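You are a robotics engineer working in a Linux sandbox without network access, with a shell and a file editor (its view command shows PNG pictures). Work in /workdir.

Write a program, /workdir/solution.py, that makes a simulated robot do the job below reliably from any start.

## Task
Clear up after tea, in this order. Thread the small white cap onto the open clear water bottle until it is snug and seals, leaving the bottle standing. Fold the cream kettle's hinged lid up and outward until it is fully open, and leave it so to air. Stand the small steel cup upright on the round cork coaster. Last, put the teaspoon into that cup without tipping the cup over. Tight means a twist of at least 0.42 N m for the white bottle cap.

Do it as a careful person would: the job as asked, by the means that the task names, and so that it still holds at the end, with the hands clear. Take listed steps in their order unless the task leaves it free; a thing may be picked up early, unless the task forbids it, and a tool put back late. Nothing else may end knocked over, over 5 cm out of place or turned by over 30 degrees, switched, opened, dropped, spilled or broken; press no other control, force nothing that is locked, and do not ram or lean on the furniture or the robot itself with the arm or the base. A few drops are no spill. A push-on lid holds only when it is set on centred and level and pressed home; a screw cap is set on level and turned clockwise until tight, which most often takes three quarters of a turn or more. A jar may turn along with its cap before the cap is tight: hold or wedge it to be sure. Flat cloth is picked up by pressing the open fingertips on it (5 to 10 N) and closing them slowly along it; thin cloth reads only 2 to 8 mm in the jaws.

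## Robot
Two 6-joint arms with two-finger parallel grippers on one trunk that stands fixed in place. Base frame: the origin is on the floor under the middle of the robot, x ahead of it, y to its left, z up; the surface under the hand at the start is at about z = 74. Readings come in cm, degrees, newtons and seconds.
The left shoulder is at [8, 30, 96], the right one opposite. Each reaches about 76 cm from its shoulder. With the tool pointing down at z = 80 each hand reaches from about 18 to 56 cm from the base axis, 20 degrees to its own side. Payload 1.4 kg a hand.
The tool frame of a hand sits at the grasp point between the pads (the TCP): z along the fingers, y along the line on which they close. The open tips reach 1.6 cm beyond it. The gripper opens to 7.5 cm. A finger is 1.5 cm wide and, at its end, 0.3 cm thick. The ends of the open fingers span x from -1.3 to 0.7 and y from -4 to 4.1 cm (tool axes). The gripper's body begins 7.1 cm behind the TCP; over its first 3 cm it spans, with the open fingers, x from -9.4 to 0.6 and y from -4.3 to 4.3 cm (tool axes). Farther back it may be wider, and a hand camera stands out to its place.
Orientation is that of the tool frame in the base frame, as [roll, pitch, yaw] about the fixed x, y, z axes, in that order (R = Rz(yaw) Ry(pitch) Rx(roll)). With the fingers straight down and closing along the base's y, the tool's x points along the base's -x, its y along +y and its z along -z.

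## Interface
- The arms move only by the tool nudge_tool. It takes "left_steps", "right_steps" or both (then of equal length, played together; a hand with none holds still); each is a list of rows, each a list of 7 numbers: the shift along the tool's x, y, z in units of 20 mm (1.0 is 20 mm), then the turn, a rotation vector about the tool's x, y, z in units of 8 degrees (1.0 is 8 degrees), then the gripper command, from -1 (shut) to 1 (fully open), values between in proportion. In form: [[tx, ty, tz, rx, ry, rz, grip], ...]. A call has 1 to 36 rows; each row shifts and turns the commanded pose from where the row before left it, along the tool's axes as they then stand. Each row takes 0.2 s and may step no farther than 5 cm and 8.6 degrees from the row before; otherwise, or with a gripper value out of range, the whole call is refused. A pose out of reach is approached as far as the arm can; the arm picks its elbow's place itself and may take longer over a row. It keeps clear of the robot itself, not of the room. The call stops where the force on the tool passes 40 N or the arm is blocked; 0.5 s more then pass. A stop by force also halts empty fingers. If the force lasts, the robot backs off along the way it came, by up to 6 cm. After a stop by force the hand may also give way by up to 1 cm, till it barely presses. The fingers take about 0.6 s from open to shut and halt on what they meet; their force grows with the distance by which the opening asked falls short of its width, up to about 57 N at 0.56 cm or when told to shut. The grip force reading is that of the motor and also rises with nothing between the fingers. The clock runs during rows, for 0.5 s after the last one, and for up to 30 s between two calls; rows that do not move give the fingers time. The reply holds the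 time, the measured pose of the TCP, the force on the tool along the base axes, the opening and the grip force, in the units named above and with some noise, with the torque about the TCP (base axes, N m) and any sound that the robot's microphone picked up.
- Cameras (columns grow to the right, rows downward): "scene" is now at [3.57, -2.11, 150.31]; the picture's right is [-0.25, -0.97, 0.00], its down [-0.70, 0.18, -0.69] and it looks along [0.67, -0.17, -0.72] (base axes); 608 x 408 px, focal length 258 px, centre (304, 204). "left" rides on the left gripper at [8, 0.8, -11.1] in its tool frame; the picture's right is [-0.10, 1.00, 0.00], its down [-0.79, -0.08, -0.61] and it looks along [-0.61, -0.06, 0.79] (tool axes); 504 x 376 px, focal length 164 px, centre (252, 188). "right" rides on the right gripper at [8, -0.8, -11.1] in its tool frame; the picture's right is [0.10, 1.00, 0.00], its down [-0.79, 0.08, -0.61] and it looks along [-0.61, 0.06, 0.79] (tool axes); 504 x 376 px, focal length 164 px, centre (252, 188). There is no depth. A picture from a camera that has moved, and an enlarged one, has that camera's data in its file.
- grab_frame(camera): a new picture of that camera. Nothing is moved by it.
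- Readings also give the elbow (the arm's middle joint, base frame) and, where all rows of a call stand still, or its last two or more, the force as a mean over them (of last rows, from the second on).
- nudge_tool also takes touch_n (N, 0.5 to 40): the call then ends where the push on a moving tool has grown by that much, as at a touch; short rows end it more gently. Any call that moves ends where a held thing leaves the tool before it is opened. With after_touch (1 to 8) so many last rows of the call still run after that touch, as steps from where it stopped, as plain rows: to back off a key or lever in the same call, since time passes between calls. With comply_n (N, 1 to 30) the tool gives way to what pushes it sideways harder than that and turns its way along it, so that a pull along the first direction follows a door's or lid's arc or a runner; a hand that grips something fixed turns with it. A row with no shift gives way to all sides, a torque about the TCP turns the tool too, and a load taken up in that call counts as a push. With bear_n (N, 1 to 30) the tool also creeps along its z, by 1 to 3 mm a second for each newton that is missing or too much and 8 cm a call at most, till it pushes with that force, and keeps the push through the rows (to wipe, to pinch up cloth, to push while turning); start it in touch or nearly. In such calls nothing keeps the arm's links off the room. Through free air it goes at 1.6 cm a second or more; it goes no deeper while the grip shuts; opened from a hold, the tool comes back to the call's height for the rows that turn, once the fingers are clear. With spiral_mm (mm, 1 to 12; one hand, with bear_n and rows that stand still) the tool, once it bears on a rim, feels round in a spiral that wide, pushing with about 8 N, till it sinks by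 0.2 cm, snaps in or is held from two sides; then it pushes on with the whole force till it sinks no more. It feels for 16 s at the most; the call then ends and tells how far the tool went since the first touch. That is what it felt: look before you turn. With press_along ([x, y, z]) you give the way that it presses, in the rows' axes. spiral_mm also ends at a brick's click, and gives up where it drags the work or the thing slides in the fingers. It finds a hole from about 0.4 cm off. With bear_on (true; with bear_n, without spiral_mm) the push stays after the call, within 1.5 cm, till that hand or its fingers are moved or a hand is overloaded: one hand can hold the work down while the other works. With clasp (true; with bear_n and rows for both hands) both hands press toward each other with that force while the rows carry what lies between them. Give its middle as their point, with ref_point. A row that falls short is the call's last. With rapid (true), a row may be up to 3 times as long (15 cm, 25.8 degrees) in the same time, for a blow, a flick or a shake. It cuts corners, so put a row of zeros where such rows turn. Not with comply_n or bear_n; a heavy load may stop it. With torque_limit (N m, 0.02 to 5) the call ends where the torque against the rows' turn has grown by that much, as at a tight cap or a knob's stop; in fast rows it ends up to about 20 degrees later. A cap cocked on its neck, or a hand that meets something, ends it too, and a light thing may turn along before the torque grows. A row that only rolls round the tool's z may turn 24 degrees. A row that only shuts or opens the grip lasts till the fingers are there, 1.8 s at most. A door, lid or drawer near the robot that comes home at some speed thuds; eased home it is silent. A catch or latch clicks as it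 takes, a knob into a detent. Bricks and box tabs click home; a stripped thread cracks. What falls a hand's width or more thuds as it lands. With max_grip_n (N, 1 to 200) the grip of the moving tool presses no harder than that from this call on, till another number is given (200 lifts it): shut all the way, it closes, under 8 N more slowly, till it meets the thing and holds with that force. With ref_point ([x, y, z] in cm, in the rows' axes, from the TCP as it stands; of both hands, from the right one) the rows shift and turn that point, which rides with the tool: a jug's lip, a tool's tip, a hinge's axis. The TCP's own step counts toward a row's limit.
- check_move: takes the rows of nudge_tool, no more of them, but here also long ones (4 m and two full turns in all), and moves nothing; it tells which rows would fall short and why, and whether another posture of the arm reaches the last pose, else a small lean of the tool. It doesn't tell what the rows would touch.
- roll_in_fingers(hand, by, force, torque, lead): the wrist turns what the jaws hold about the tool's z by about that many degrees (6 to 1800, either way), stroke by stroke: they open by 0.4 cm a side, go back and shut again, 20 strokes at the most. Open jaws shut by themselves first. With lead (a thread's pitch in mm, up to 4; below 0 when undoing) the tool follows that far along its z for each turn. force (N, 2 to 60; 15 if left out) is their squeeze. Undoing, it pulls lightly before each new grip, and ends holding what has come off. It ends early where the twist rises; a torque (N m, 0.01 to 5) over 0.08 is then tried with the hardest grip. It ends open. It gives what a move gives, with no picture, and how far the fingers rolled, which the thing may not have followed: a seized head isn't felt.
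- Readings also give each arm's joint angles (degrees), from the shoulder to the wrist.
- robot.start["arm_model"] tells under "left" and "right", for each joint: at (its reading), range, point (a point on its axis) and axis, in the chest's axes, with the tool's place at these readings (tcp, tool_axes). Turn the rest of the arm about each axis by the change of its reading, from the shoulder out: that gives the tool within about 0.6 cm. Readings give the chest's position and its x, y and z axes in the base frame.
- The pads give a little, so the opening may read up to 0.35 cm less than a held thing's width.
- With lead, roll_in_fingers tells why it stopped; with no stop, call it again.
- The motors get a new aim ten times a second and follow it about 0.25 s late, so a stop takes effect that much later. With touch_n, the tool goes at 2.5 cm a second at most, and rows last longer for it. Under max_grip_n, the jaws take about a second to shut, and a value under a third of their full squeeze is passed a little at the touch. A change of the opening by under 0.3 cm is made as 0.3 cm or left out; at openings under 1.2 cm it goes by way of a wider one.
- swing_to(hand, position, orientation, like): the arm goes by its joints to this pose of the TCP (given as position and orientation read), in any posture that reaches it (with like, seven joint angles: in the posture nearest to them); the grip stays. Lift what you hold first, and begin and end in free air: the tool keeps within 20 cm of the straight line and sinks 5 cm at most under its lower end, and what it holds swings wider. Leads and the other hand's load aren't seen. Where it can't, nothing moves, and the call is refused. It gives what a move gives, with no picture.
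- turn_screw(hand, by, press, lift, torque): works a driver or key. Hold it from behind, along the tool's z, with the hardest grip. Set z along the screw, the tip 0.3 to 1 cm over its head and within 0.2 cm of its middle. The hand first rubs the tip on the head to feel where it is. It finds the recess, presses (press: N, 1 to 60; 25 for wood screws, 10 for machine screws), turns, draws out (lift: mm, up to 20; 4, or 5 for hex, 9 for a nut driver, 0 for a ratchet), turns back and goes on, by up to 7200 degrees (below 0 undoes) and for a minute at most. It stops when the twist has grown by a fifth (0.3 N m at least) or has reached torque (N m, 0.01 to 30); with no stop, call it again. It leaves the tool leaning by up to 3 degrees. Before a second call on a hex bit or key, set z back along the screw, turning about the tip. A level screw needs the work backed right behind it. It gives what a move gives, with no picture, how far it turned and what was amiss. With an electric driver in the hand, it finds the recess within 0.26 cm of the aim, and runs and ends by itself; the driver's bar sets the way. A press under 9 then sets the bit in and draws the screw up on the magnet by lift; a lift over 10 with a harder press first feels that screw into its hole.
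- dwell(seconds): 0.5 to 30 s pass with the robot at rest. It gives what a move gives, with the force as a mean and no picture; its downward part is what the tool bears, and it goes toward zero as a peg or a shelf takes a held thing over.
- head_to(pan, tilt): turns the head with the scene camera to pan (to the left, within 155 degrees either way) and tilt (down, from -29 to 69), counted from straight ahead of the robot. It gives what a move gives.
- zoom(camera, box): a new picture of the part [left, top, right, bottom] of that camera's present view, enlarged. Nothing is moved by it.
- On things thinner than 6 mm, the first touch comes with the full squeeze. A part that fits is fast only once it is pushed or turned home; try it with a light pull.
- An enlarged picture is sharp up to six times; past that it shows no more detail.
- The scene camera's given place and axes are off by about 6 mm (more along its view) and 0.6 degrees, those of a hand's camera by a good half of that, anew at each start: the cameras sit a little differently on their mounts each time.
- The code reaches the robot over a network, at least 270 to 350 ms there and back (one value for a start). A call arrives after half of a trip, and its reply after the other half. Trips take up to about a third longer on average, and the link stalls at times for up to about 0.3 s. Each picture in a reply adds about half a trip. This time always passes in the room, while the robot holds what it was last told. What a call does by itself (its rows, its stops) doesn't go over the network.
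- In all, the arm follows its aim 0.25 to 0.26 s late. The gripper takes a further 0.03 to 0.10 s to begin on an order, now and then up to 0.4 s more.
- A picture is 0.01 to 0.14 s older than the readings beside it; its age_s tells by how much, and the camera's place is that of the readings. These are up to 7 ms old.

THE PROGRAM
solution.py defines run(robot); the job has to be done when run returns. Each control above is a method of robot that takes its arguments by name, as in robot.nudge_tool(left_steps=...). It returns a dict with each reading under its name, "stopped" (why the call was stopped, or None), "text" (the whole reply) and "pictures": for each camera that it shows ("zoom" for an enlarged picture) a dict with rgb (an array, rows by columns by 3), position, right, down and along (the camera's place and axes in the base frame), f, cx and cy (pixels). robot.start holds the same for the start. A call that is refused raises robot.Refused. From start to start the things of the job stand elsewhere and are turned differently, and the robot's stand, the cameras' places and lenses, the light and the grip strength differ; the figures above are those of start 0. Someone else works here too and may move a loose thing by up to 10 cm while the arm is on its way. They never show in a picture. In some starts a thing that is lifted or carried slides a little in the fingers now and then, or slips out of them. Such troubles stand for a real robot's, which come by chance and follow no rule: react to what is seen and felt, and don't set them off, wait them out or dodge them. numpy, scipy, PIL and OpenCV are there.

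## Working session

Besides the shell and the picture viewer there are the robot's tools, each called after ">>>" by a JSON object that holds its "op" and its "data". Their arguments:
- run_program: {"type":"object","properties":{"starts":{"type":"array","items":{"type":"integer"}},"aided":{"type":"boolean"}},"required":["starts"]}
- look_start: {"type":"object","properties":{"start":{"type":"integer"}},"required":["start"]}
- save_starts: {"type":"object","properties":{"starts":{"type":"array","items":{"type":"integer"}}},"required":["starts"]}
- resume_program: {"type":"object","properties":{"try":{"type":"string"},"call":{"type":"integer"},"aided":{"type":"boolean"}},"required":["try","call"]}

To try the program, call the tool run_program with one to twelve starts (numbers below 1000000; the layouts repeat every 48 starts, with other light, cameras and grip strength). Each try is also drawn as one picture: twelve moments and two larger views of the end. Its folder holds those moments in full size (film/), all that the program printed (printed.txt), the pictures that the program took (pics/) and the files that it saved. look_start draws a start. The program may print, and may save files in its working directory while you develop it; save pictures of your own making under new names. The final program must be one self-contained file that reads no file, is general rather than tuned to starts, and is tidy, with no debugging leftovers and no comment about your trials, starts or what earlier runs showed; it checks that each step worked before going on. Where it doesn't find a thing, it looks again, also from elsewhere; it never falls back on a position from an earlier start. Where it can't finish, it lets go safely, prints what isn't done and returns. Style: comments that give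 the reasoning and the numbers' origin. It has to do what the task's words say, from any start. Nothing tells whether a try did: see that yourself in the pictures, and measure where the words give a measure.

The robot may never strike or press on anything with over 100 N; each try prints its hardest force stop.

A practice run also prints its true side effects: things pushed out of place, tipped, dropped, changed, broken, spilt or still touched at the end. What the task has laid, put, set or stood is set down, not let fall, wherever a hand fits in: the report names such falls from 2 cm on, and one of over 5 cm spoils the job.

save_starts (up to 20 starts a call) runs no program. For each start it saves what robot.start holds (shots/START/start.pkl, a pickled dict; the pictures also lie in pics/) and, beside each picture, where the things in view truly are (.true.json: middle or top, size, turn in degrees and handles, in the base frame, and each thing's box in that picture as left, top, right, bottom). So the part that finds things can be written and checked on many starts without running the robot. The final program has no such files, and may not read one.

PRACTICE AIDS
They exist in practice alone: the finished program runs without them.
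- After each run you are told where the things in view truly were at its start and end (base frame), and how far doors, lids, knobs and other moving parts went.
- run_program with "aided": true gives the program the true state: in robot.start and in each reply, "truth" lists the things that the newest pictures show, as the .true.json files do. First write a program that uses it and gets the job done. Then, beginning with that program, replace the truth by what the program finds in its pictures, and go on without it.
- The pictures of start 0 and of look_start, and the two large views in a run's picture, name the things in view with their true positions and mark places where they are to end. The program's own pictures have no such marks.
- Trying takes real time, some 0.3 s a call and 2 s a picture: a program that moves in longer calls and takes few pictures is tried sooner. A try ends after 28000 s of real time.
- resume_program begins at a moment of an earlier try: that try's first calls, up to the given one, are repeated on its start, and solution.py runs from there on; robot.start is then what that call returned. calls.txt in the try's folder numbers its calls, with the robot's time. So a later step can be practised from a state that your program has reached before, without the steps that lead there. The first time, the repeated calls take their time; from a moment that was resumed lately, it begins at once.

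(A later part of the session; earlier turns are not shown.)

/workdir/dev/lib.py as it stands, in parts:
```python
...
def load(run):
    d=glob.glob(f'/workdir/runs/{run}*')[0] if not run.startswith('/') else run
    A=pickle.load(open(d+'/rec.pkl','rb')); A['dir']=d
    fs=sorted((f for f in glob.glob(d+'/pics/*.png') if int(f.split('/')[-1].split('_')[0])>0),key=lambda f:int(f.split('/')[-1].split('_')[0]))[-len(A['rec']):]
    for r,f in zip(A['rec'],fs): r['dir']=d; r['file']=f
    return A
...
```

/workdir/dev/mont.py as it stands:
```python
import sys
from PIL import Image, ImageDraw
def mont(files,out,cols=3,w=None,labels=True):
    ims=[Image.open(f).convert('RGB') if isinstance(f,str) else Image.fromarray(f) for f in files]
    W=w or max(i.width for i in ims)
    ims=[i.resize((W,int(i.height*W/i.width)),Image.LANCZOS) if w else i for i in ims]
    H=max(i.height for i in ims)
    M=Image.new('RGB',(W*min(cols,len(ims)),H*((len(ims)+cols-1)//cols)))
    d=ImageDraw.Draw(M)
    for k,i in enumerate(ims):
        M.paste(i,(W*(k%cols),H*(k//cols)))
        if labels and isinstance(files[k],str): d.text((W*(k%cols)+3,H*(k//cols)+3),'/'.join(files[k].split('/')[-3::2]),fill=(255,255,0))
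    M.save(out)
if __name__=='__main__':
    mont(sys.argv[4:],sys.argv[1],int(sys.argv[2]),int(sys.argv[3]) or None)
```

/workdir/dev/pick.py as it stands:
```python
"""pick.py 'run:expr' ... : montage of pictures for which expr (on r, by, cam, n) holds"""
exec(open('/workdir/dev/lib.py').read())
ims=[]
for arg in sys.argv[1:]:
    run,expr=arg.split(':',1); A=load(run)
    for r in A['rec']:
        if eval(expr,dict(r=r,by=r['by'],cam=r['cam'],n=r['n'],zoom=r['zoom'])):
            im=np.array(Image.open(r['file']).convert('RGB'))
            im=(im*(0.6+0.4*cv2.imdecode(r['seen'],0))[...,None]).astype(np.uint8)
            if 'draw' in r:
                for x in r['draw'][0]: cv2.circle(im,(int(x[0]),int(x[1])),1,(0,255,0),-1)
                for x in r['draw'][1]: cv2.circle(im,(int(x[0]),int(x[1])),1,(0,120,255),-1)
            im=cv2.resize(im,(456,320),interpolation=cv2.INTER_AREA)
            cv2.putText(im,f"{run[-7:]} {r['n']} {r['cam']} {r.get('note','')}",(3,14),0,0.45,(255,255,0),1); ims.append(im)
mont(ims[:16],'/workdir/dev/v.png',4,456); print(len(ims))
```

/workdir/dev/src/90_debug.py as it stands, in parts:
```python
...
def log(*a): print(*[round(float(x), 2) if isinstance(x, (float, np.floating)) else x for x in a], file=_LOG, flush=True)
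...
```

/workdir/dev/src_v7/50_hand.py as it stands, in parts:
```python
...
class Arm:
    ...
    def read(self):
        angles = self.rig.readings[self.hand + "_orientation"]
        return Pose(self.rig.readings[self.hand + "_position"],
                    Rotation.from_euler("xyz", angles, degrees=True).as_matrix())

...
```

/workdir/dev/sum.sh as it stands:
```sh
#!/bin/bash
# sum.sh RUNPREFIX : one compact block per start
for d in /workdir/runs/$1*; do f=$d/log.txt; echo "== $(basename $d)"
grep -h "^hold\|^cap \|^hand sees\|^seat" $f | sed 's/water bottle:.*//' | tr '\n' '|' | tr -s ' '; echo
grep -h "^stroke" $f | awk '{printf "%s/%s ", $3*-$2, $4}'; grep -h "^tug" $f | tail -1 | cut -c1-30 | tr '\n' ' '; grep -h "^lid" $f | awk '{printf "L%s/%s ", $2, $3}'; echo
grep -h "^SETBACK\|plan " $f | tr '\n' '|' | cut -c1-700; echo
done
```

```bash
cd /workdir; dev/sum.sh 031; for s in 0 7; do echo == $s; grep -v "^  #" runs/031_start$s/log.txt | sed -n '/STEP put the spoon/,$p' | grep -v "^spot \(kettle\|bottle\|coaster\)\|^lid" | cut -c1-200 | head -50; done; grep -h "^handle" runs/031*/log.txt | uniq | cut -c1-120
```

```text
== 031_start0
hold 94.0 85.0 11.4 0.95 -0.62 cap [ 0. 25. 0. -100.]|hand sees bottle [0.2 0.15 0.27] [-0.83 0.18 -0. ] 0.88 0.79 |seat 0.2 [ 0.03 -0.17 -0.02]|seat 0.4 [-0.39 0.1 -0.87]|
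99.9/0.13 99.33/0.05 99.45/0.07 99.5/0.08 45.69/0.72 4.85/0.83 tug 24.0 4.88 2.16 None L76.0/0.16 L76.0/0.16 L82.0/0.91 L82.0/0.91 L82.0/0.91 L82.0/0.91 L82.0/0.91 L82.0/0.91 L82.0/0.91 
cup plan right -60.0 0.0 -1.0 0.0 2.11|spoon plan right 0.0 0.0 -90.0 2.08|SETBACK the spoon slipped out of the fingers|SETBACK there is no safe way to take the spoon to the cup|SETBACK there is no safe way to take the spoon to the cup|SETBACK there is no safe way to take the spoon to the cup|spoon plan right 180.0 -5.0 165.0 2.23|SETBACK the spoon slipped out of the fingers|

== 031_start1
hold 30.0 91.0 12.7 1.25 -1.1 cap [-50. 0. 80. -45.]|hand sees bottle [ 0.18 -0.17 0.69] [-0.16 -0.16 -0. ] 0.71 0.8 |seat 0.2 [ 0.08 -0.09 -0.13]|seat 0.4 [ 0.06 0.33 -0.99]|
124.53/0.11 124.63/0.13 124.23/0.09 62.13/0.78 4.82/0.75 tug 24.0 4.29 2.2 None L86.0/0.24 L86.0/0.24 L82.0/0.81 L82.0/0.81 L82.0/0.82 
cup plan right -30.0 0.0 -1.0 0.0 2.75|spoon plan right 180.0 0.0 -90.0 3.1|

== 031_start2
hold 46.0 91.0 12.7 1.02 -0.09 cap [-30. 40. 10. -70.]|hand sees bottle [-0.42 0.25 0.14] [ 0.22 -0.39 0. ] 0.88 0.8 |seat 0.2 [0.04 0.1 0.18]|seat 0.4 [-0.44 0.13 -0.77]|
79.8/0.11 79.69/0.06 79.57/0.07 79.54/0.06 79.97/0.17 61.36/0.74 5.55/0.88 tug 18.0 3.8 2.2 None L86.0/0.17 L86.0/0.17 L84.0/0.9 L84.0/0.9 L84.0/0.9 
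cup plan right -15.0 0.0 -1.0 0.0 2.85|spoon plan right 0.0 0.0 105.0 2.07|

== 031_start6
hold 54.0 91.0 12.7 1.49 -0.88 cap [-10. 20. 35. -90.]|hand sees bottle [-0.31 0.07 0.46] [-0.18 0.48 -0. ] 0.62 0.81 |seat 0.2 [ 0.09 -0. 0.11]|seat 0.4 [ 0.07 0.31 -0.89]|
124.93/0.1 123.81/0.09 125.02/0.07 84.32/0.72 4.93/0.77 tug 20.0 4.53 2.13 None L74.0/0.26 L74.0/0.26 L84.0/0.86 L84.0/0.86 L84.0/0.84 
cup plan right -45.0 0.0 -1.0 0.0 2.85|spoon plan right 0.0 0.0 135.0 2.49|

== 031_start7
hold 38.0 91.0 12.7 1.49 -0.92 cap [ -30. 15. 25. -100.]|hand sees bottle [-0.64 -0.01 0.11] [0.13 0.54 0. ] 0.85 0.79 |seat 0.2 [ 0.2 -0.13 -0.06]|seat 0.4 [ 0.42 0.17 -0.01]|seat 0.6 [0.53 0.28 0.08]|seat None [0.97 0.27 0.06]|hold 30.0 91.0 12.7 1.49 -0.92 cap [ -30. 15. 20. -105.]|hand sees bottle [-0.2 -0.05 0.57] [ 0.47 -0.48 0. ] 0.84 0.82 |seat 0.2 [ 0.1 0.08 -0.09]|seat 0.4 [ 0.32 0.24 -0.93]|
124.62/0.13 124.79/0.14 124.7/0.08 75.98/0.75 4.51/0.85 tug 14.0 2.93 2.22 None L76.0/0.26 L76.0/0.26 L82.0/0.92 L82.0/0.92 L82.0/0.92 L82.0/0.92 L82.0/0.92 L82.0/0.92 L82.0/0.92 L82.0/0.92 L82.0/0.92 L82.0/0.92 L82.0/0.92 L82.0/0.92 L82.0/0.92 
SETBACK the cap doesn't go over the neck|cup plan right 30.0 0.0 1.0 75.0 2.21|spoon plan right 180.0 0.0 -90.0 0.8|SETBACK the spoon isn't where it was|spoon plan right 180.0 0.0 -90.0 0.81|SETBACK there is no safe way to take the spoon to the cup|SETBACK there is no safe way to take the spoon to the cup|SETBACK there is no safe way to take the spoon to the cup|SETBACK there is no safe way to take the spoon to the cup|SETBACK there is no safe way to take the spoon to the cup|SETBACK there is no safe way to take the spoon to the cup|SETBACK there is no safe way to take the spoon to the cup|SETBACK there is no safe way to take the spoon to the cup|SETBACK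 there is no safe way to take the spoo

== 031_start8
hold 14.0 91.0 12.7 1.26 0.72 cap [-60. 40. -20. -70.]|hand sees bottle [-0. 0.15 0.51] [-0.12 -0.51 -0. ] 0.76 0.83 |seat 0.2 [ 0.15 -0.06 -0.9 ]|
49.19/0.1 49.76/0.13 48.63/0.11 48.94/0.15 49.3/0.12 48.82/0.09 48.79/0.09 49.48/0.08 47.34/0.75 5.4/0.87 tug 24.0 4.14 2.18 None L88.0/0.17 L88.0/0.17 L80.0/0.91 L80.0/0.92 L80.0/0.91 
cup plan right -30.0 0.0 -1.0 0.0 2.56|spoon plan left 180.0 -5.0 90.0 1.91|

== 0
STEP put the spoon into the cup
spoon plan right 0.0 0.0 -90.0 2.08
again spoon right [ 37.13 -13.11  74.  ] [ 37.18 -13.18  74.  ] 0.86 1.0 teaspoon:[36.5, -13.0, 74.7] y81.0 t0
again spoon right [ 37.18 -13.18  74.  ] [ 37.22 -13.09  74.  ] 0.89 0.96 teaspoon:[36.5, -13.0, 74.7] y81.0 t0
SETBACK the spoon slipped out of the fingers
spot cup scene [48.01 -8.98 74.6 ] 1.0 0.34 steel cup:[47.1, -8.8, 77.2] y37.0 t0
spot spoon scene [ 36.22 -13.38  74.  ] 0.49 0.47 teaspoon:[35.9, -13.4, 74.7] y82.0 t13
found spoon scene [ 20.23 -32.46  74.  ] 0.82 0.67 teaspoon:[35.9, -13.4, 74.7] y82.0 t13
spot cup scene [48.   -8.98 74.6 ] 0.99 1.0 steel cup:[47.1, -8.8, 77.2] y37.0 t0
spot spoon scene [ 20.23 -32.37  74.  ] 0.61 1.0 teaspoon:[35.9, -13.4, 74.7] y82.0 t13
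STEP put the spoon into the cup
SETBACK there is no safe way to take the spoon to the cup
spot cup scene [48.   -8.98 74.6 ] 1.0 1.0 steel cup:[47.1, -8.8, 77.2] y37.0 t0
spot spoon scene [ 20.24 -32.3   74.  ] 0.61 1.0 teaspoon:[35.9, -13.4, 74.7] y82.0 t13
spot cup scene [48.   -8.98 74.6 ] 1.0 1.0 steel cup:[47.1, -8.8, 77.2] y37.0 t0
spot spoon scene [ 20.24 -32.41  74.  ] 0.62 1.0 teaspoon:[35.9, -13.4, 74.7] y82.0 t13
STEP put the spoon into the cup
SETBACK there is no safe way to take the spoon to the cup
spot cup scene [48.   -8.98 74.6 ] 1.0 1.0 steel cup:[47.1, -8.8, 77.2] y37.0 t0
spot spoon scene [ 20.24 -32.46  74.  ] 0.61 1.0 teaspoon:[35.9, -13.4, 74.7] y82.0 t13
spot cup scene [48.   -8.98 74.6 ] 1.0 1.0 steel cup:[47.1, -8.8, 77.2] y37.0 t0
spot spoon scene [ 20.24 -32.54  74.  ] 0.61 1.0 teaspoon:[35.9, -13.4, 74.7] y82.0 t13
STEP put the spoon into the cup
SETBACK there is no safe way to take the spoon to the cup
spot cup scene [48.   -8.98 74.6 ] 1.0 1.0 steel cup:[47.1, -8.8, 77.2] y37.0 t0
spot spoon scene [ 20.25 -32.55  74.  ] 0.55 1.0 teaspoon:[35.9, -13.4, 74.7] y82.0 t13
found spoon scene [ 36.57 -13.46  74.  ] 0.9 1.0 teaspoon:[35.9, -13.4, 74.7] y82.0 t13
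spot cup scene [48.   -8.98 74.6 ] 1.0 1.0 steel cup:[47.1, -8.8, 77.2] y37.0 t0
spot spoon scene [ 36.57 -13.45  74.  ] 0.88 1.0 teaspoon:[35.9, -13.4, 74.7] y82.0 t13
STEP put the spoon into the cup
spoon plan right 180.0 -5.0 165.0 2.23
again spoon right [ 36.57 -13.45  74.  ] [ 36.59 -13.52  74.  ] 0.93 1.0 teaspoon:[35.9, -13.4, 74.7] y82.0 t13
again spoon right [ 36.59 -13.52  74.  ] [ 36.62 -13.53  74.  ] 0.93 1.0 teaspoon:[35.9, -13.4, 74.7] y82.0 t13
in hand spoon 0.66 [np.float64(0.54), np.float64(0.64)] 0.7 [ 0.15  0.1   0.18  0.   -1.13 -0.  ] [ 36.82 -13.48  76.77] teaspoon:[35.9, -13.4, 77.6] y80.0 t14
again cup right [48.   -8.98 74.6 ] [48.01 -8.95 74.6 ] 1.0 0.28 steel cup:[47.1, -8.8, 77.2] y37.0 t0
in hand spoon 0.66 [np.float64(0.67), np.float64(0.67)] 0.72 [ 0.24 -0.01  0.67  0.   -6.28  0.  ] [ 53.25 -10.43  84.74] teaspoon:[51.7, -10.0, 85.9] y160.0 t48
SETBACK the spoon slipped out of the fingers
spot cup scene [48.73 -9.09 74.6 ] 0.97 0.69 steel cup:[47.7, -8.8, 77.3] y36.0 t3
spot spoon scene [51.77 -9.86 74.  ] 0.0 0.0 teaspoon:[50.7, -9.4, 79.8] y153.0 t96
found spoon scene [ 20.24 -30.74  74.  ] 0.88 0.66 teaspoon:[50.7, -9.3, 79.8] y153.0 t96
spot cup scene [48.42 -8.98 74.6 ] 0.98 1.0 steel cup:[47.6, -8.8, 77.2] y35.0 t0
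spot spoon scene [ 20.26 -31.48  74.  ] 0.54 1.0 teaspoon:[50.5, -9.4, 79.5] y158.0 t41
handle 165.0 -10.0 0.29 0.15 0.94 1.0 teaspoon:[50.5, -9.4, 79.5] y158.0 t41
== 7
STEP put the spoon into the cup
spoon plan right 180.0 0.0 -90.0 0.8
again spoon right [ 29.78 -10.74  74.  ] [ 31.  -10.1  74. ] 0.17 1.0 teaspoon:[34.8, -14.6, 74.7] y-160.0 t13
spot spoon right [30.91 -9.67 74.  ] 0.15 1.0 teaspoon:[34.8, -14.6, 74.7] y-160.0 t13
found spoon right [ 34.04 -14.79  74.  ] 0.75 1.0 teaspoon:[34.8, -14.6, 74.7] y-160.0 t13
SETBACK the spoon isn't where it was
spot spoon scene [ 33.81 -15.15  74.  ] 0.82 0.33 teaspoon:[34.8, -14.6, 74.7] y-160.0 t13
spot cup scene [54.33 -3.57 74.6 ] 0.0 0.0 steel cup:[54.7, -3.3, 77.2] y-130.0 t0
spot spoon scene [ 34.13 -14.95  74.  ] 0.75 1.0 teaspoon:[34.8, -14.6, 74.7] y-160.0 t13
spot cup scene [54.33 -3.57 74.6 ] 0.87 1.0 steel cup:[54.7, -3.3, 77.2] y-130.0 t0
STEP put the spoon into the cup
spoon plan right 180.0 0.0 -90.0 0.81
again spoon right [ 34.13 -14.95  74.  ] [ 34.05 -14.82  74.  ] 0.97 1.0 teaspoon:[34.8, -14.6, 74.7] y-160.0 t13
again spoon right [ 34.05 -14.82  74.  ] [ 34.09 -14.85  74.  ] 0.98 1.0 teaspoon:[34.8, -14.6, 74.7] y-160.0 t13
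in hand spoon 0.63 [np.float64(0.99), np.float64(0.99)] 0.68 [ 0.02  0.11  0.18  0.   -0.21  0.  ] [ 33.96 -14.73  76.67] teaspoon:[34.7, -14.6, 77.5] y-161.0 t9
again cup right [54.33 -3.57 74.6 ] [54.47 -3.34 74.6 ] 1.0 0.25 steel cup:[54.7, -3.3, 77.2] y-130.0 t0
in hand spoon 0.63 [np.float64(0.82), np.float64(0.86)] 0.7 [-0.03 -0.07  0.77  0.   -5.1   0.  ] [53.6   2.41 85.15] teaspoon:[53.9, 2.0, 85.5] y-93.0 t44
spot cup scene [54.26 -3.4  74.6 ] 0.84 0.85 steel cup:[54.7, -3.1, 77.2] y-130.0 t0
spot spoon scene [54.61 -3.31 74.6 ] 0.98 0.9 teaspoon:[55.2, -0.2, 79.5] y-91.0 t41
handle 126.0 -30.0 0.29 0.16 0.7 1.0 teaspoon:[55.2, -0.2, 79.5] y-91.0 t41
spot spoon scene [54.59 -3.29 74.6 ] 0.98 0.9 teaspoon:[55.2, -0.2, 79.5] y-91.0 t41
STEP put the spoon into the cup
SETBACK there is no safe way to take the spoon to the cup
spot cup scene [54.26 -3.4  74.6 ] 0.86 0.85 steel cup:[54.7, -3.1, 77.2] y-130.0 t0
spot spoon scene [54.52 -3.3  74.6 ] 0.98 0.9 teaspoon:[55.2, -0.2, 79.5] y-91.0 t41
spot cup scene [54.25 -3.41 74.6 ] 0.86 0.85 steel cup:[54.7, -3.1, 77.2] y-130.0 t0
spot spoon scene [54.56 -3.31 74.6 ] 0.98 0.9 teaspoon:[55.2, -0.2, 79.5] y-91.0 t41
handle 126.0 -30.0 0.29 0.16 0.81 1.0 teaspoon:[55.2, -0.2, 79.5] y-91.0 t41
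spot spoon scene [54.59 -3.29 74.6 ] 0.98 0.9 teaspoon:[55.2, -0.2, 79.5] y-91.0 t41
STEP put the spoon into the cup
SETBACK there is no safe way to take the spoon to the cup
spot cup scene [54.25 -3.4  74.6 ] 0.86 0.85 steel cup:[54.7, -3.1, 77.2] y-130.0 t0
spot spoon scene [54.55 -3.31 74.6 ] 0.98 0.9 teaspoon:[55.2, -0.2, 79.5] y-91.0 t41
spot cup scene [54.26 -3.41 74.6 ] 0.86 0.87 steel cup:[54.7, -3.1, 77.2] y-130.0 t0
spot spoon scene [54.59 -3.29 74.6 ] 0.98 0.9 teaspoon:[55.2, -0.2, 79.5] y-91.0 t41
handle 126.0 -30.0 0.29 0.16 0.75 1.0 teaspoon:[55.2, -0.2, 79.5] y-91.0 t41
spot spoon scene [54.55 -3.31 74.6 ] 0.98 0.9 teaspoon:[55.2, -0.2, 79.5] y-91.0 t41
STEP put the spoon into the cup
SETBACK there is no safe way to take the spoon to the cup
spot cup scene [54.26 -3.41 74.6 ] 0.86 0.87 steel cup:[54.7, -3.1, 77.2] y-130.0 t0
spot spoon scene [54.6 -3.3 74.6] 0.98 0.9 teaspoon:[55.2, -0.2, 79.5] y-91.0 t41
spot cup scene [54.26 -3.4  74.6 ] 0.87 0.85 steel cup:[54.7, -3.1, 77.2] y-130.0 t0
spot spoon scene [54.55 -3.31 74.6 ] 0.98 0.9 teaspoon:[55.2, -0.2, 79.5] y-91.0 t41
handle 126.0 -30.0 0.29 0.16 0.69 1.0 teaspoon:[55.2, -0.2, 79.5] y-91.0 t41
spot spoon scene [54.6 -3.3 74.6] 0.98 0.9 teaspoon:[55.2, -0.2, 79.5] y-91.0 t41
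STEP put the spoon into the cup
SETBACK there is no safe way to take the spoon to the cup
spot cup scene [54.26 -3.4  74.6 ] 0.86 0.85 steel cup:[54.7, -3.1, 77.2] y-130.0 t0
spot spoon scene [54.54 -3.31 74.6 ] 0.98 0.9 teaspoon:[55.2, -0.2, 79.5] y-91.0 t41
spot cup scene [54.26 -3.4  74.6 ] 0.86 0.85 steel cup:[54.7, -3.1, 77.2] y-130.0 t0
handle 165.0 -10.0 0.29 0.15 0.94 1.0 teaspoon:[50.5, -9.4, 79.5] y158.0 t41
handle 264.0 10.0 0.36 0.15 0.86 1.0 teaspoon:[44.0, 7.9, 79.4] y-92.0 t40
handle 105.0 0.0 0.37 0.14 0.96 1.0 teaspoon:[47.1, -17.2, 79.4] y104.0 t40
handle 129.0 10.0 0.34 0.15 0.96 1.0 teaspoon:[54.0, -6.2, 79.4] y135.0 t40
handle 126.0 -30.0 0.29 0.16 0.7 1.0 teaspoon:[55.2, -0.2, 79.5] y-91.0 t41
handle 126.0 -30.0 0.29 0.16 0.81 1.0 teaspoon:[55.2, -0.2, 79.5] y-91.0 t41
handle 126.0 -30.0 0.29 0.16 0.75 1.0 teaspoon:[55.2, -0.2, 79.5] y-91.0 t41
handle 126.0 -30.0 0.29 0.16 0.69 1.0 teaspoon:[55.2, -0.2, 79.5] y-91.0 t41
handle 126.0 -30.0 0.29 0.16 0.81 1.0 teaspoon:[55.2, -0.2, 79.5] y-91.0 t41
handle 123.0 -20.0 0.29 0.16 0.77 1.0 teaspoon:[55.2, -0.2, 79.5] y-91.0 t41
handle 123.0 -20.0 0.29 0.16 0.75 1.0 teaspoon:[55.2, -0.2, 79.5] y-91.0 t41
handle 123.0 -20.0 0.29 0.16 0.73 1.0 teaspoon:[55.2, -0.2, 79.5] y-91.0 t41
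handle 123.0 -20.0 0.29 0.16 0.69 1.0 teaspoon:[55.2, -0.2, 79.5] y-91.0 t41
handle 87.0 0.0 0.35 0.15 0.94 1.0 teaspoon:[43.3, -9.0, 79.4] y89.0 t40
```

```bash
cd /workdir; python3 dev/pick.py "031_start0:r.get('name')=='spoon' and n>290 and 'see_load' not in by and (r['thing'][0][0]<25 and n<300 or 'is_in_cup' in by or 'search' in by and n<300)" "031_start7:'is_in_cup' in by[:3] and n<415" "031_start1:'is_in_cup' in by[:3]" "031_start2:'is_in_cup' in by[:3]"  "031_start6:'is_in_cup' in by[:3]" "031_start8:'is_in_cup' in by[:3]"; grep -n "^handle" -B3 runs/031_start7/log.txt | head -5 | cut -c1-100;  grep "^  #" runs/031_start7/log.txt | tail -1 | cut -c1-50
```

```text
7
400-spot cup scene [54.26 -3.4  74.6 ] 0.84 0.85 steel cup:[54.7, -3.1, 77.2] y-130.0 t0
401-spot spoon scene [54.61 -3.31 74.6 ] 0.98 0.9 teaspoon:[55.2, -0.2, 79.5] y-91.0 t41
402-lid 82.0 0.92 kettle:[72.2, -4.9, 83.8] y1.0 t0 kettle lid:[74.4, -4.8, 99.6] yNone tNone
403:handle 126.0 -30.0 0.29 0.16 0.7 1.0 teaspoon:[55.2, -0.2, 79.5] y-91.0 t41
--
  #407 669.7 r n=28 [ 26.96 -38.1   97.16] F [3.7,
```

```bash
cd /workdir; python3 dev/pick.py "031_start0:r.get('name')=='spoon' and 'see_load' not in by and (r['thing'][0][0]<25 and n<290 or 'is_in_cup' in by)" "031_start7:'is_in_cup' in by[:3] and n<430" "031_start1:'is_in_cup' in by[:3]" "031_start2:'is_in_cup' in by[:3]"  "031_start6:'is_in_cup' in by[:3]" "031_start8:'is_in_cup' in by[:3]"
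```

```text
7
```

View /workdir/dev/v.png

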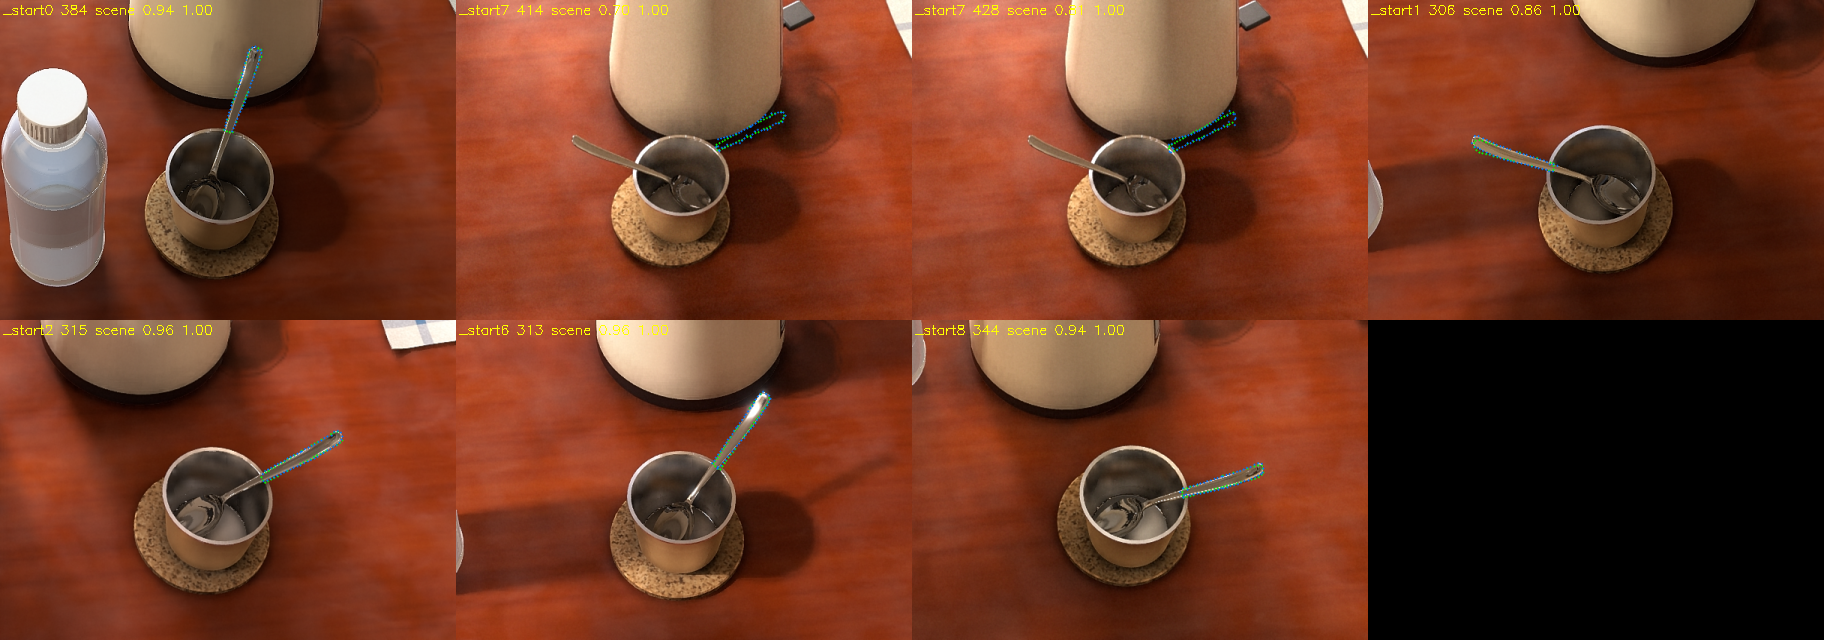

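```bash
cd /workdir; python3 - <<'E'
exec(open('/workdir/dev/lib.py').read())
A=load('031_start0')
print([(r['n'],r['cam'],r['by'][1:4],r.get('note')) for r in A['rec'] if r.get('name')=='spoon' or 'search' in r['by'][:3]][4:22])
E
python3 dev/pick.py "031_start0:(r.get('name')=='spoon' or 'search' in by[:3]) and 280<n<310"; grep -n "slipped" -B12 runs/031_start0/log.txt | cut -c1-190
```

```text
[(41, 'scene', ['search', 'spot', 'locate'], None), (42, 'scene', ['look', 'search', 'spot'], '0.93 1.00'), (43, 'scene', ['search', 'spot', 'locate'], None), (44, 'scene', ['look', 'search', 'spot'], '1.00 1.00'), (45, 'scene', ['search', 'spot', 'locate'], None), (46, 'scene', ['look', 'search', 'spot'], '0.90 1.00'), (47, 'scene', ['search', 'spot', 'locate'], None), (48, 'scene', ['look', 'search', 'spot'], '1.00 1.00'), (53, 'scene', ['look', 'spot', 'survey'], '0.88 1.00'), (194, 'scene', ['look', 'spot', 'survey'], '0.88 1.00'), (246, 'scene', ['look', 'spot', 'survey'], '0.90 1.00'), (276, 'scene', ['look', 'spot', 'survey'], '0.98 1.00'), (282, 'right', ['look', 'look_again', 'take'], '0.86 1.00'), (285, 'right', ['look', 'look_again', 'take'], '0.89 0.96'), (294, 'scene', ['look', 'spot', 'survey'], '0.49 0.47'), (295, 'scene', ['search', 'spot', 'survey'], None), (296, 'scene', ['look', 'search', 'spot'], '0.82 0.67'), (305, 'scene', ['look', 'spot', 'survey'], '0.61 1.00')]
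6
273-spot cup scene [48.   -8.98 74.6 ] 1.0 1.0 steel cup:[47.1, -8.8, 77.2] y37.0 t0
274-lid 82.0 0.91 kettle:[68.0, -10.5, 83.8] y-2.0 t0 kettle lid:[70.2, -10.5, 99.6] yNone tNone
275-STEP put the spoon into the cup
276-spoon plan right 0.0 0.0 -90.0 2.08
277-  #279 456.3 r n=1 [ 26.85 -37.88  96.96] F [3.1, 0.0, 0.7] T [-0.04, -0.01, -0.07] g 3.0 0.0  
278-  #280 461.2 r n=20 [ 36.74 -16.32  81.78] F [-1.0, -1.4, 1.4] T [-0.02, 0.05, -0.05] g 3.0 0.0  
279-again spoon right [ 37.13 -13.11  74.  ] [ 37.18 -13.18  74.  ] 0.86 1.0 teaspoon:[36.5, -13.0, 74.7] y81.0 t0
280-  #283 463.8 r n=3 [ 36.56 -16.59  78.37] F [-0.7, -0.1, 1.8] T [0.01, 0.06, -0.01] g 3.0 0.2  
281-again spoon right [ 37.18 -13.18  74.  ] [ 37.22 -13.09  74.  ] 0.89 0.96 teaspoon:[36.5, -13.0, 74.7] y81.0 t0
282-  #286 466.9 r n=5 [ 36.71 -16.56  75.73] F [-0.8, 0.1, 2.5] T [-0.01, 0.05, -0.01] g 3.0 0.0  
283-  #287 469.0 r n=1 [ 36.54 -16.68  75.52] F [-3.7, -1.2, 2.0] T [-0.06, -0.09, -0.03] g 0.72 47.8 {'max_grip_n': 25} 
284-  #288 471.4 r n=4 [ 36.51 -16.74  78.55] F [0.4, -0.3, 0.5] T [-0.02, -0.05, 0.02] g 0.0 43.8  stopped in row 4 (right hand): the held thing left the tool; the commanded pose is now the
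285:SETBACK the spoon slipped out of the fingers
--
346-again spoon right [ 36.57 -13.45  74.  ] [ 36.59 -13.52  74.  ] 0.93 1.0 teaspoon:[35.9, -13.4, 74.7] y82.0 t13
347-  #349 534.5 r n=3 [ 36.16 -16.63  78.31] F [1.2, -0.3, 1.8] T [-0.04, 0.1, 0.05] g 3.0 0.1  
348-again spoon right [ 36.59 -13.52  74.  ] [ 36.62 -13.53  74.  ] 0.93 1.0 teaspoon:[35.9, -13.4, 74.7] y82.0 t13
349-  #352 537.7 r n=5 [ 36.17 -16.51  75.77] F [-2.3, -0.9, 2.1] T [-0.01, 0.04, 0.08] g 3.0 0.1  
350-  #353 539.9 r n=1 [ 36.13 -16.54  75.65] F [0.8, -0.1, 0.0] T [-0.01, -0.05, 0.02] g 0.66 46.8 {'max_grip_n': 25} 
351-  #354 541.6 r n=4 [ 36.21 -16.65  78.6 ] F [1.6, 0.2, -3.9] T [0.02, -0.03, -0.04] g 0.66 47.5  
352-in hand spoon 0.66 [np.float64(0.54), np.float64(0.64)] 0.7 [ 0.15  0.1   0.18  0.   -1.13 -0.  ] [ 36.82 -13.48  76.77] teaspoon:[35.9, -13.4, 77.6] y80.0 t14
353-  #356 546.2 r n=16 [ 53.94 -10.72  88.85] F [-7.6, -5.0, -0.4] T [0.04, 0.06, -0.01] g 0.66 46.4  
354-again cup right [48.   -8.98 74.6 ] [48.01 -8.95 74.6 ] 1.0 0.28 steel cup:[47.1, -8.8, 77.2] y37.0 t0
355-in hand spoon 0.66 [np.float64(0.67), np.float64(0.67)] 0.72 [ 0.24 -0.01  0.67  0.   -6.28  0.  ] [ 53.25 -10.43  84.74] teaspoon:[51.7, -10.0, 85.9] y160.0 t48
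356-  #360 550.1 r n=6 [ 53.93 -10.68  84.84] F [0.3, 0.4, 2.6] T [0.02, 0.09, 0.03] g 0.66 46.4  
357-  #361 553.3 r n=9 [ 52.74 -10.24  82.87] F [-2.3, -1.5, 1.7] T [0.02, 0.05, 0.06] g 0.15 23.7  
358:SETBACK the spoon slipped out of the fingers
```

View /workdir/dev/v.png

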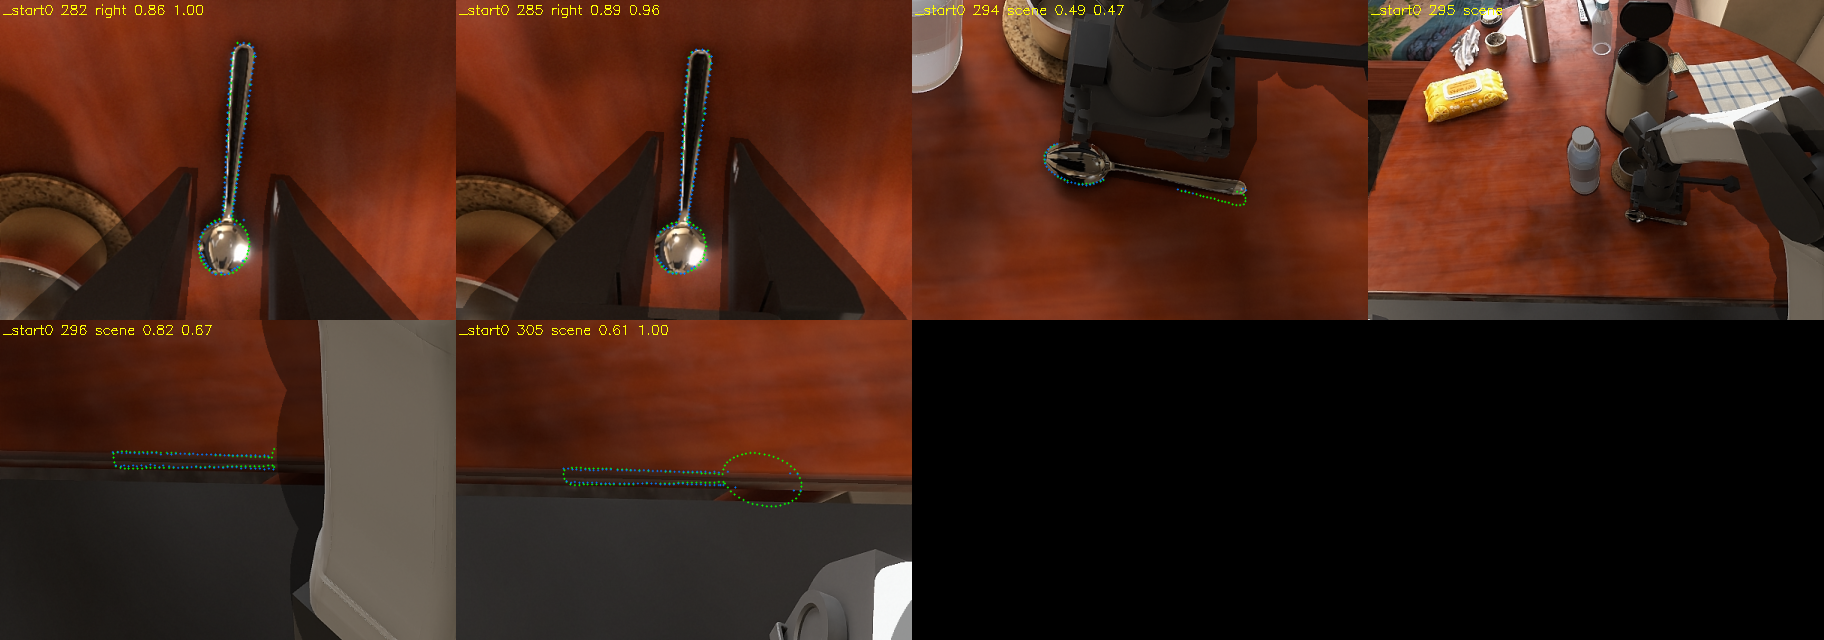

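```bash
cd /workdir; cat > dev/fits.py <<'E'
import re,glob,sys,numpy as np,collections
D=collections.defaultdict(list)
for f in sum([glob.glob(f'/workdir/runs/{a}*/log.txt') for a in sys.argv[1:]],[]):
    for l in open(f):
        m=re.match(r'(spot|found|again) (\w+) (\w+) (?:\[[^\]]*\] )?\[([^\]]*)\] ([\d.]+) ([\d.]+) [\w ]+:\[([^\]]*)\] y([-\d.]+) t(\d+)',l)
        if not m: continue
        k,n,c,p,fit,sh,t,y,tilt=m.groups(); p=np.array(p.split(),float)[:2]; t=np.array(t.split(','),float); fit=float(fit); sh=float(sh)
        if n=='kettle': t[:2]-=3.15*np.array([np.cos(np.radians(float(y))),np.sin(np.radians(float(y)))])
        if n=='spoon' and t[2]>78: n='leaning'; ok=True
        else: ok=np.linalg.norm(p-t[:2])<1.8
        if sh>0.25: D[n,'scene' if c=='scene' else 'hand',ok].append((fit,sh,k,f.split('/')[-2]))
for k in sorted(D):
    v=sorted(D[k],reverse=not k[2]); print(k,len(v),'median %.2f'%np.median([x[0] for x in v]),' '.join(f'{x[0]}/{x[1]}{x[2][0]}' for x in v[:12]))
E
python3 dev/fits.py 026 027 028 029 030 031
```

```text
('bottle', 'scene', np.False_) 2 median 0.08 0.15/1.0s 0.02/0.77s
('bottle', 'scene', np.True_) 247 median 1.00 0.53/0.4s 0.56/0.63s 0.58/0.57s 0.62/0.43s 0.65/0.37s 0.65/0.63s 0.71/0.86a 0.72/0.72a 0.73/0.84a 0.74/0.39f 0.75/0.83a 0.75/0.84s
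('cap', 'hand', np.True_) 44 median 1.00 0.81/1.0a 1.0/1.0a 1.0/1.0a 1.0/1.0a 1.0/1.0a 1.0/1.0a 1.0/1.0a 1.0/1.0a 1.0/1.0a 1.0/1.0a 1.0/1.0a 1.0/1.0a
('cap', 'scene', np.True_) 52 median 1.00 0.9/0.33s 0.95/0.33s 0.97/0.66s 1.0/0.57f 1.0/0.57s 1.0/0.6f 1.0/0.6f 1.0/0.6s 1.0/0.6s 1.0/0.6s 1.0/0.66f 1.0/0.66f
('coaster', 'hand', np.True_) 12 median 1.00 0.91/0.53a 1.0/0.51a 1.0/0.51a 1.0/0.51a 1.0/0.53a 1.0/0.54a 1.0/0.54a 1.0/0.54a 1.0/0.54a 1.0/0.56a 1.0/0.57a 1.0/0.57a
('coaster', 'scene', np.True_) 216 median 0.95 0.59/0.69s 0.64/1.0s 0.74/1.0s 0.74/1.0s 0.75/0.86s 0.78/0.55s 0.8/0.54s 0.8/0.54s 0.81/0.5s 0.81/0.54s 0.81/0.54s 0.81/0.54s
('cup', 'hand', np.True_) 42 median 1.00 0.85/0.83a 0.88/0.81a 0.91/0.8a 0.94/0.81a 0.96/0.28a 0.96/0.78a 0.96/0.87a 0.97/0.87s 0.97/0.87s 0.97/0.87s 0.98/0.92s 0.99/0.86s
('cup', 'scene', np.False_) 5 median 0.00 0.22/0.83s 0.08/1.0s 0.0/1.0s 0.0/1.0s 0.0/0.9s
('cup', 'scene', np.True_) 218 median 1.00 0.74/0.26s 0.77/1.0s 0.77/1.0s 0.77/1.0s 0.77/1.0s 0.77/1.0s 0.78/1.0f 0.82/0.86s 0.84/0.85s 0.85/1.0s 0.86/0.85s 0.86/0.85s
('kettle', 'scene', np.True_) 301 median 0.80 0.65/0.41s 0.65/1.0s 0.65/1.0s 0.66/1.0s 0.66/1.0s 0.66/1.0s 0.66/1.0s 0.66/1.0s 0.66/1.0s 0.66/1.0s 0.66/1.0s 0.66/1.0s
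('leaning', 'hand', True) 5 median 0.95 0.8/0.38s 0.82/0.37s 0.95/0.38s 1.0/0.33s 1.0/0.35s
('leaning', 'scene', True) 86 median 0.78 0.0/0.4s 0.54/1.0s 0.67/0.35s 0.67/0.35s 0.67/0.35s 0.67/0.35s 0.67/0.35s 0.67/0.35s 0.67/0.35s 0.67/0.35s 0.67/0.35s 0.68/0.33s
('spoon', 'hand', np.False_) 2 median 0.16 0.17/1.0a 0.15/1.0s
('spoon', 'hand', np.True_) 27 median 0.95 0.75/1.0f 0.81/1.0a 0.82/0.95a 0.82/1.0a 0.85/1.0a 0.85/1.0a 0.86/1.0a 0.89/0.96a 0.89/1.0a 0.93/1.0a 0.93/1.0a 0.93/1.0a
('spoon', 'scene', np.False_) 7 median 0.61 0.82/0.67f 0.62/1.0s 0.61/1.0s 0.61/1.0s 0.61/1.0s 0.61/1.0s 0.55/1.0s
('spoon', 'scene', np.True_) 134 median 0.92 0.21/1.0s 0.21/1.0s 0.22/0.94s 0.49/0.47s 0.75/1.0s 0.82/0.33s 0.84/1.0f 0.84/1.0f 0.85/0.85s 0.85/1.0s 0.85/1.0s 0.85/1.0s
```

```bash
cd /workdir; for d in runs/02[6-9]* runs/03*; do echo -n "$(basename $d): "; grep "^\(spot\|found\|again\) kettle\|^tug" $d/log.txt | sed 's/.*\] \([0-9.]* [0-9.]*\) kettle.*/\1/; s/^tug.*/T/' | tr ' ' '/' | uniq | tr '\n' ' ' | cut -c1-170; echo; done; grep -h "^spot spoon scene" runs/02[6-9]*/log.txt runs/03*/log.txt | grep " 0.2[12] " | cut -c1-120;  grep -l "^spot spoon scene.* 0.2[12] " runs/02[6-9]*/log.txt runs/03*/log.txt; grep -l "^spot coaster scene.* 0.64 1.0" runs/02[6-9]*/log.txt runs/03*/log.txt
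```

```text
026_start11: 0.97/1.0 0.96/1.0 

026_start12: 0.92/1.0 0.91/1.0 

026_start2: 0.94/1.0 0.93/1.0 

026_start3: 0.95/1.0 0.96/1.0 

026_start4: 0.87/1.0 0.86/1.0 

026_start5: 0.96/1.0 0.94/1.0 

027_start3: 0.98/1.0 0.97/1.0 0.65/0.06 0.98/1.0 1.0/0.21 0.97/1.0 1.0/0.07 0.97/0.98 0.98/0.35 0.91/0.96 0.95/0.31 0.97/0.87 0.98/0.35 0.96/0.87 0.95/0.15 0.98/0.88 0.86/0.08 0.97/0

028_start0: 
029_start11: 
029_start3: 0.99/1.0 0.98/1.0 0.96/0.26 T 0.8/1.0 0.82/1.0 

030_start11: 0.94/1.0 0.96/1.0 0.95/1.0 0.93/0.71 T 0.82/1.0 0.83/1.0 0.81/1.0 

030_start12: 0.89/1.0 0.91/1.0 0.92/1.0 0.91/1.0 0.95/0.64 T 0.68/1.0 0.67/1.0 0.78/0.37 0.81/0.5 0.68/1.0 0.66/1.0 0.78/0.42 0.84/0.51 0.67/1.0 0.66/1.0 0.78/0.4 0.84/0.51 0.67/1.0 0

030_start2: 0.92/1.0 0.93/1.0 0.92/1.0 0.91/0.72 T 0.8/1.0 0.81/1.0 0.89/0.45 0.81/1.0 0.77/1.0 0.75/0.87 0.8/0.79 0.76/1.0 0.75/1.0 0.76/0.86 0.78/0.8 0.75/1.0 0.76/1.0 0.78/0.87 0.

030_start4: 0.9/1.0 0.89/1.0 0.9/1.0 0.89/0.66 T 0.72/1.0 0.7/1.0 0.72/1.0 

030_start5: 0.97/1.0 0.94/1.0 0.93/1.0 0.94/1.0 0.94/0.71 T 0.8/1.0 0.79/1.0 

030_start8: 0.89/1.0 0.9/1.0 0.9/0.79 0.91/1.0 0.9/0.8 0.91/1.0 0.89/0.8 0.91/1.0 0.91/0.8 0.92/1.0 0.91/1.0 0.89/0.66 T 0.87/0.49 0.87/1.0 0.86/1.0 0.89/0.63 T 0.75/1.0 0.75/0.79 0.

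031_start0: 0.94/1.0 0.93/1.0 0.92/1.0 0.94/0.7 T 0.77/1.0 0.78/1.0 0.85/0.75 0.78/1.0 0.77/1.0 0.78/1.0 0.77/1.0 0.65/0.41 0.77/1.0 

031_start1: 0.93/1.0 0.99/0.62 T 0.71/1.0 0.72/1.0 0.71/1.0 

031_start2: 0.98/1.0 0.97/1.0 0.98/0.72 T 0.81/1.0 0.8/1.0 

031_start6: 0.97/1.0 0.97/0.71 T 0.85/1.0 0.86/1.0 0.85/0.96 

031_start7: 0.96/1.0 0.95/1.0 0.97/1.0 0.96/1.0 0.96/0.71 T 0.8/1.0 0.76/0.94 0.79/0.71 0.78/0.93 0.76/0.93 0.78/0.94 0.77/0.94 0.76/0.94 0.77/0.94 0.76/0.94 0.77/0.94 0.76/0.94 0.75

031_start8: 0.87/1.0 0.91/1.0 0.82/0.66 T 0.69/1.0 

spot spoon scene [ 43.73 -15.79  74.  ] 0.21 1.0 teaspoon:[42.8, -16.1, 74.7] y101.0 t0
spot spoon scene [ 44.15 -16.01  74.  ] 0.22 0.94 teaspoon:[42.8, -16.1, 74.7] y101.0 t0
spot spoon scene [ 43.43 -16.16  74.  ] 0.21 1.0 teaspoon:[42.8, -16.1, 74.7] y101.0 t0
spot spoon scene [ 29.81 -10.76  74.  ] 0.54 0.21 teaspoon:[30.5, -10.5, 74.7] y-151.0 t0
runs/027_start3/log.txt
runs/031_start7/log.txt
runs/027_start3/log.txt
```

```bash
cd /workdir; python3 dev/pick.py "031_start8:r.get('name')=='kettle' and r['fit']<0.75 and n>340" "031_start1:r.get('name')=='kettle' and r['fit']<0.75 and n>300" "031_start2:r.get('name')=='kettle' and r['fit']<0.85 and n>308" "031_start6:r.get('name')=='kettle' and r['fit']<0.9 and n>305" "027_start3:r.get('name')=='spoon' and r['fit']<0.3 and r['draw'][0].shape[0]>50" "027_start3:r.get('name')=='coaster' and r['fit']<0.7" "031_start7:r.get('name')=='cup' and 400<n<412"
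```

```text
12
```

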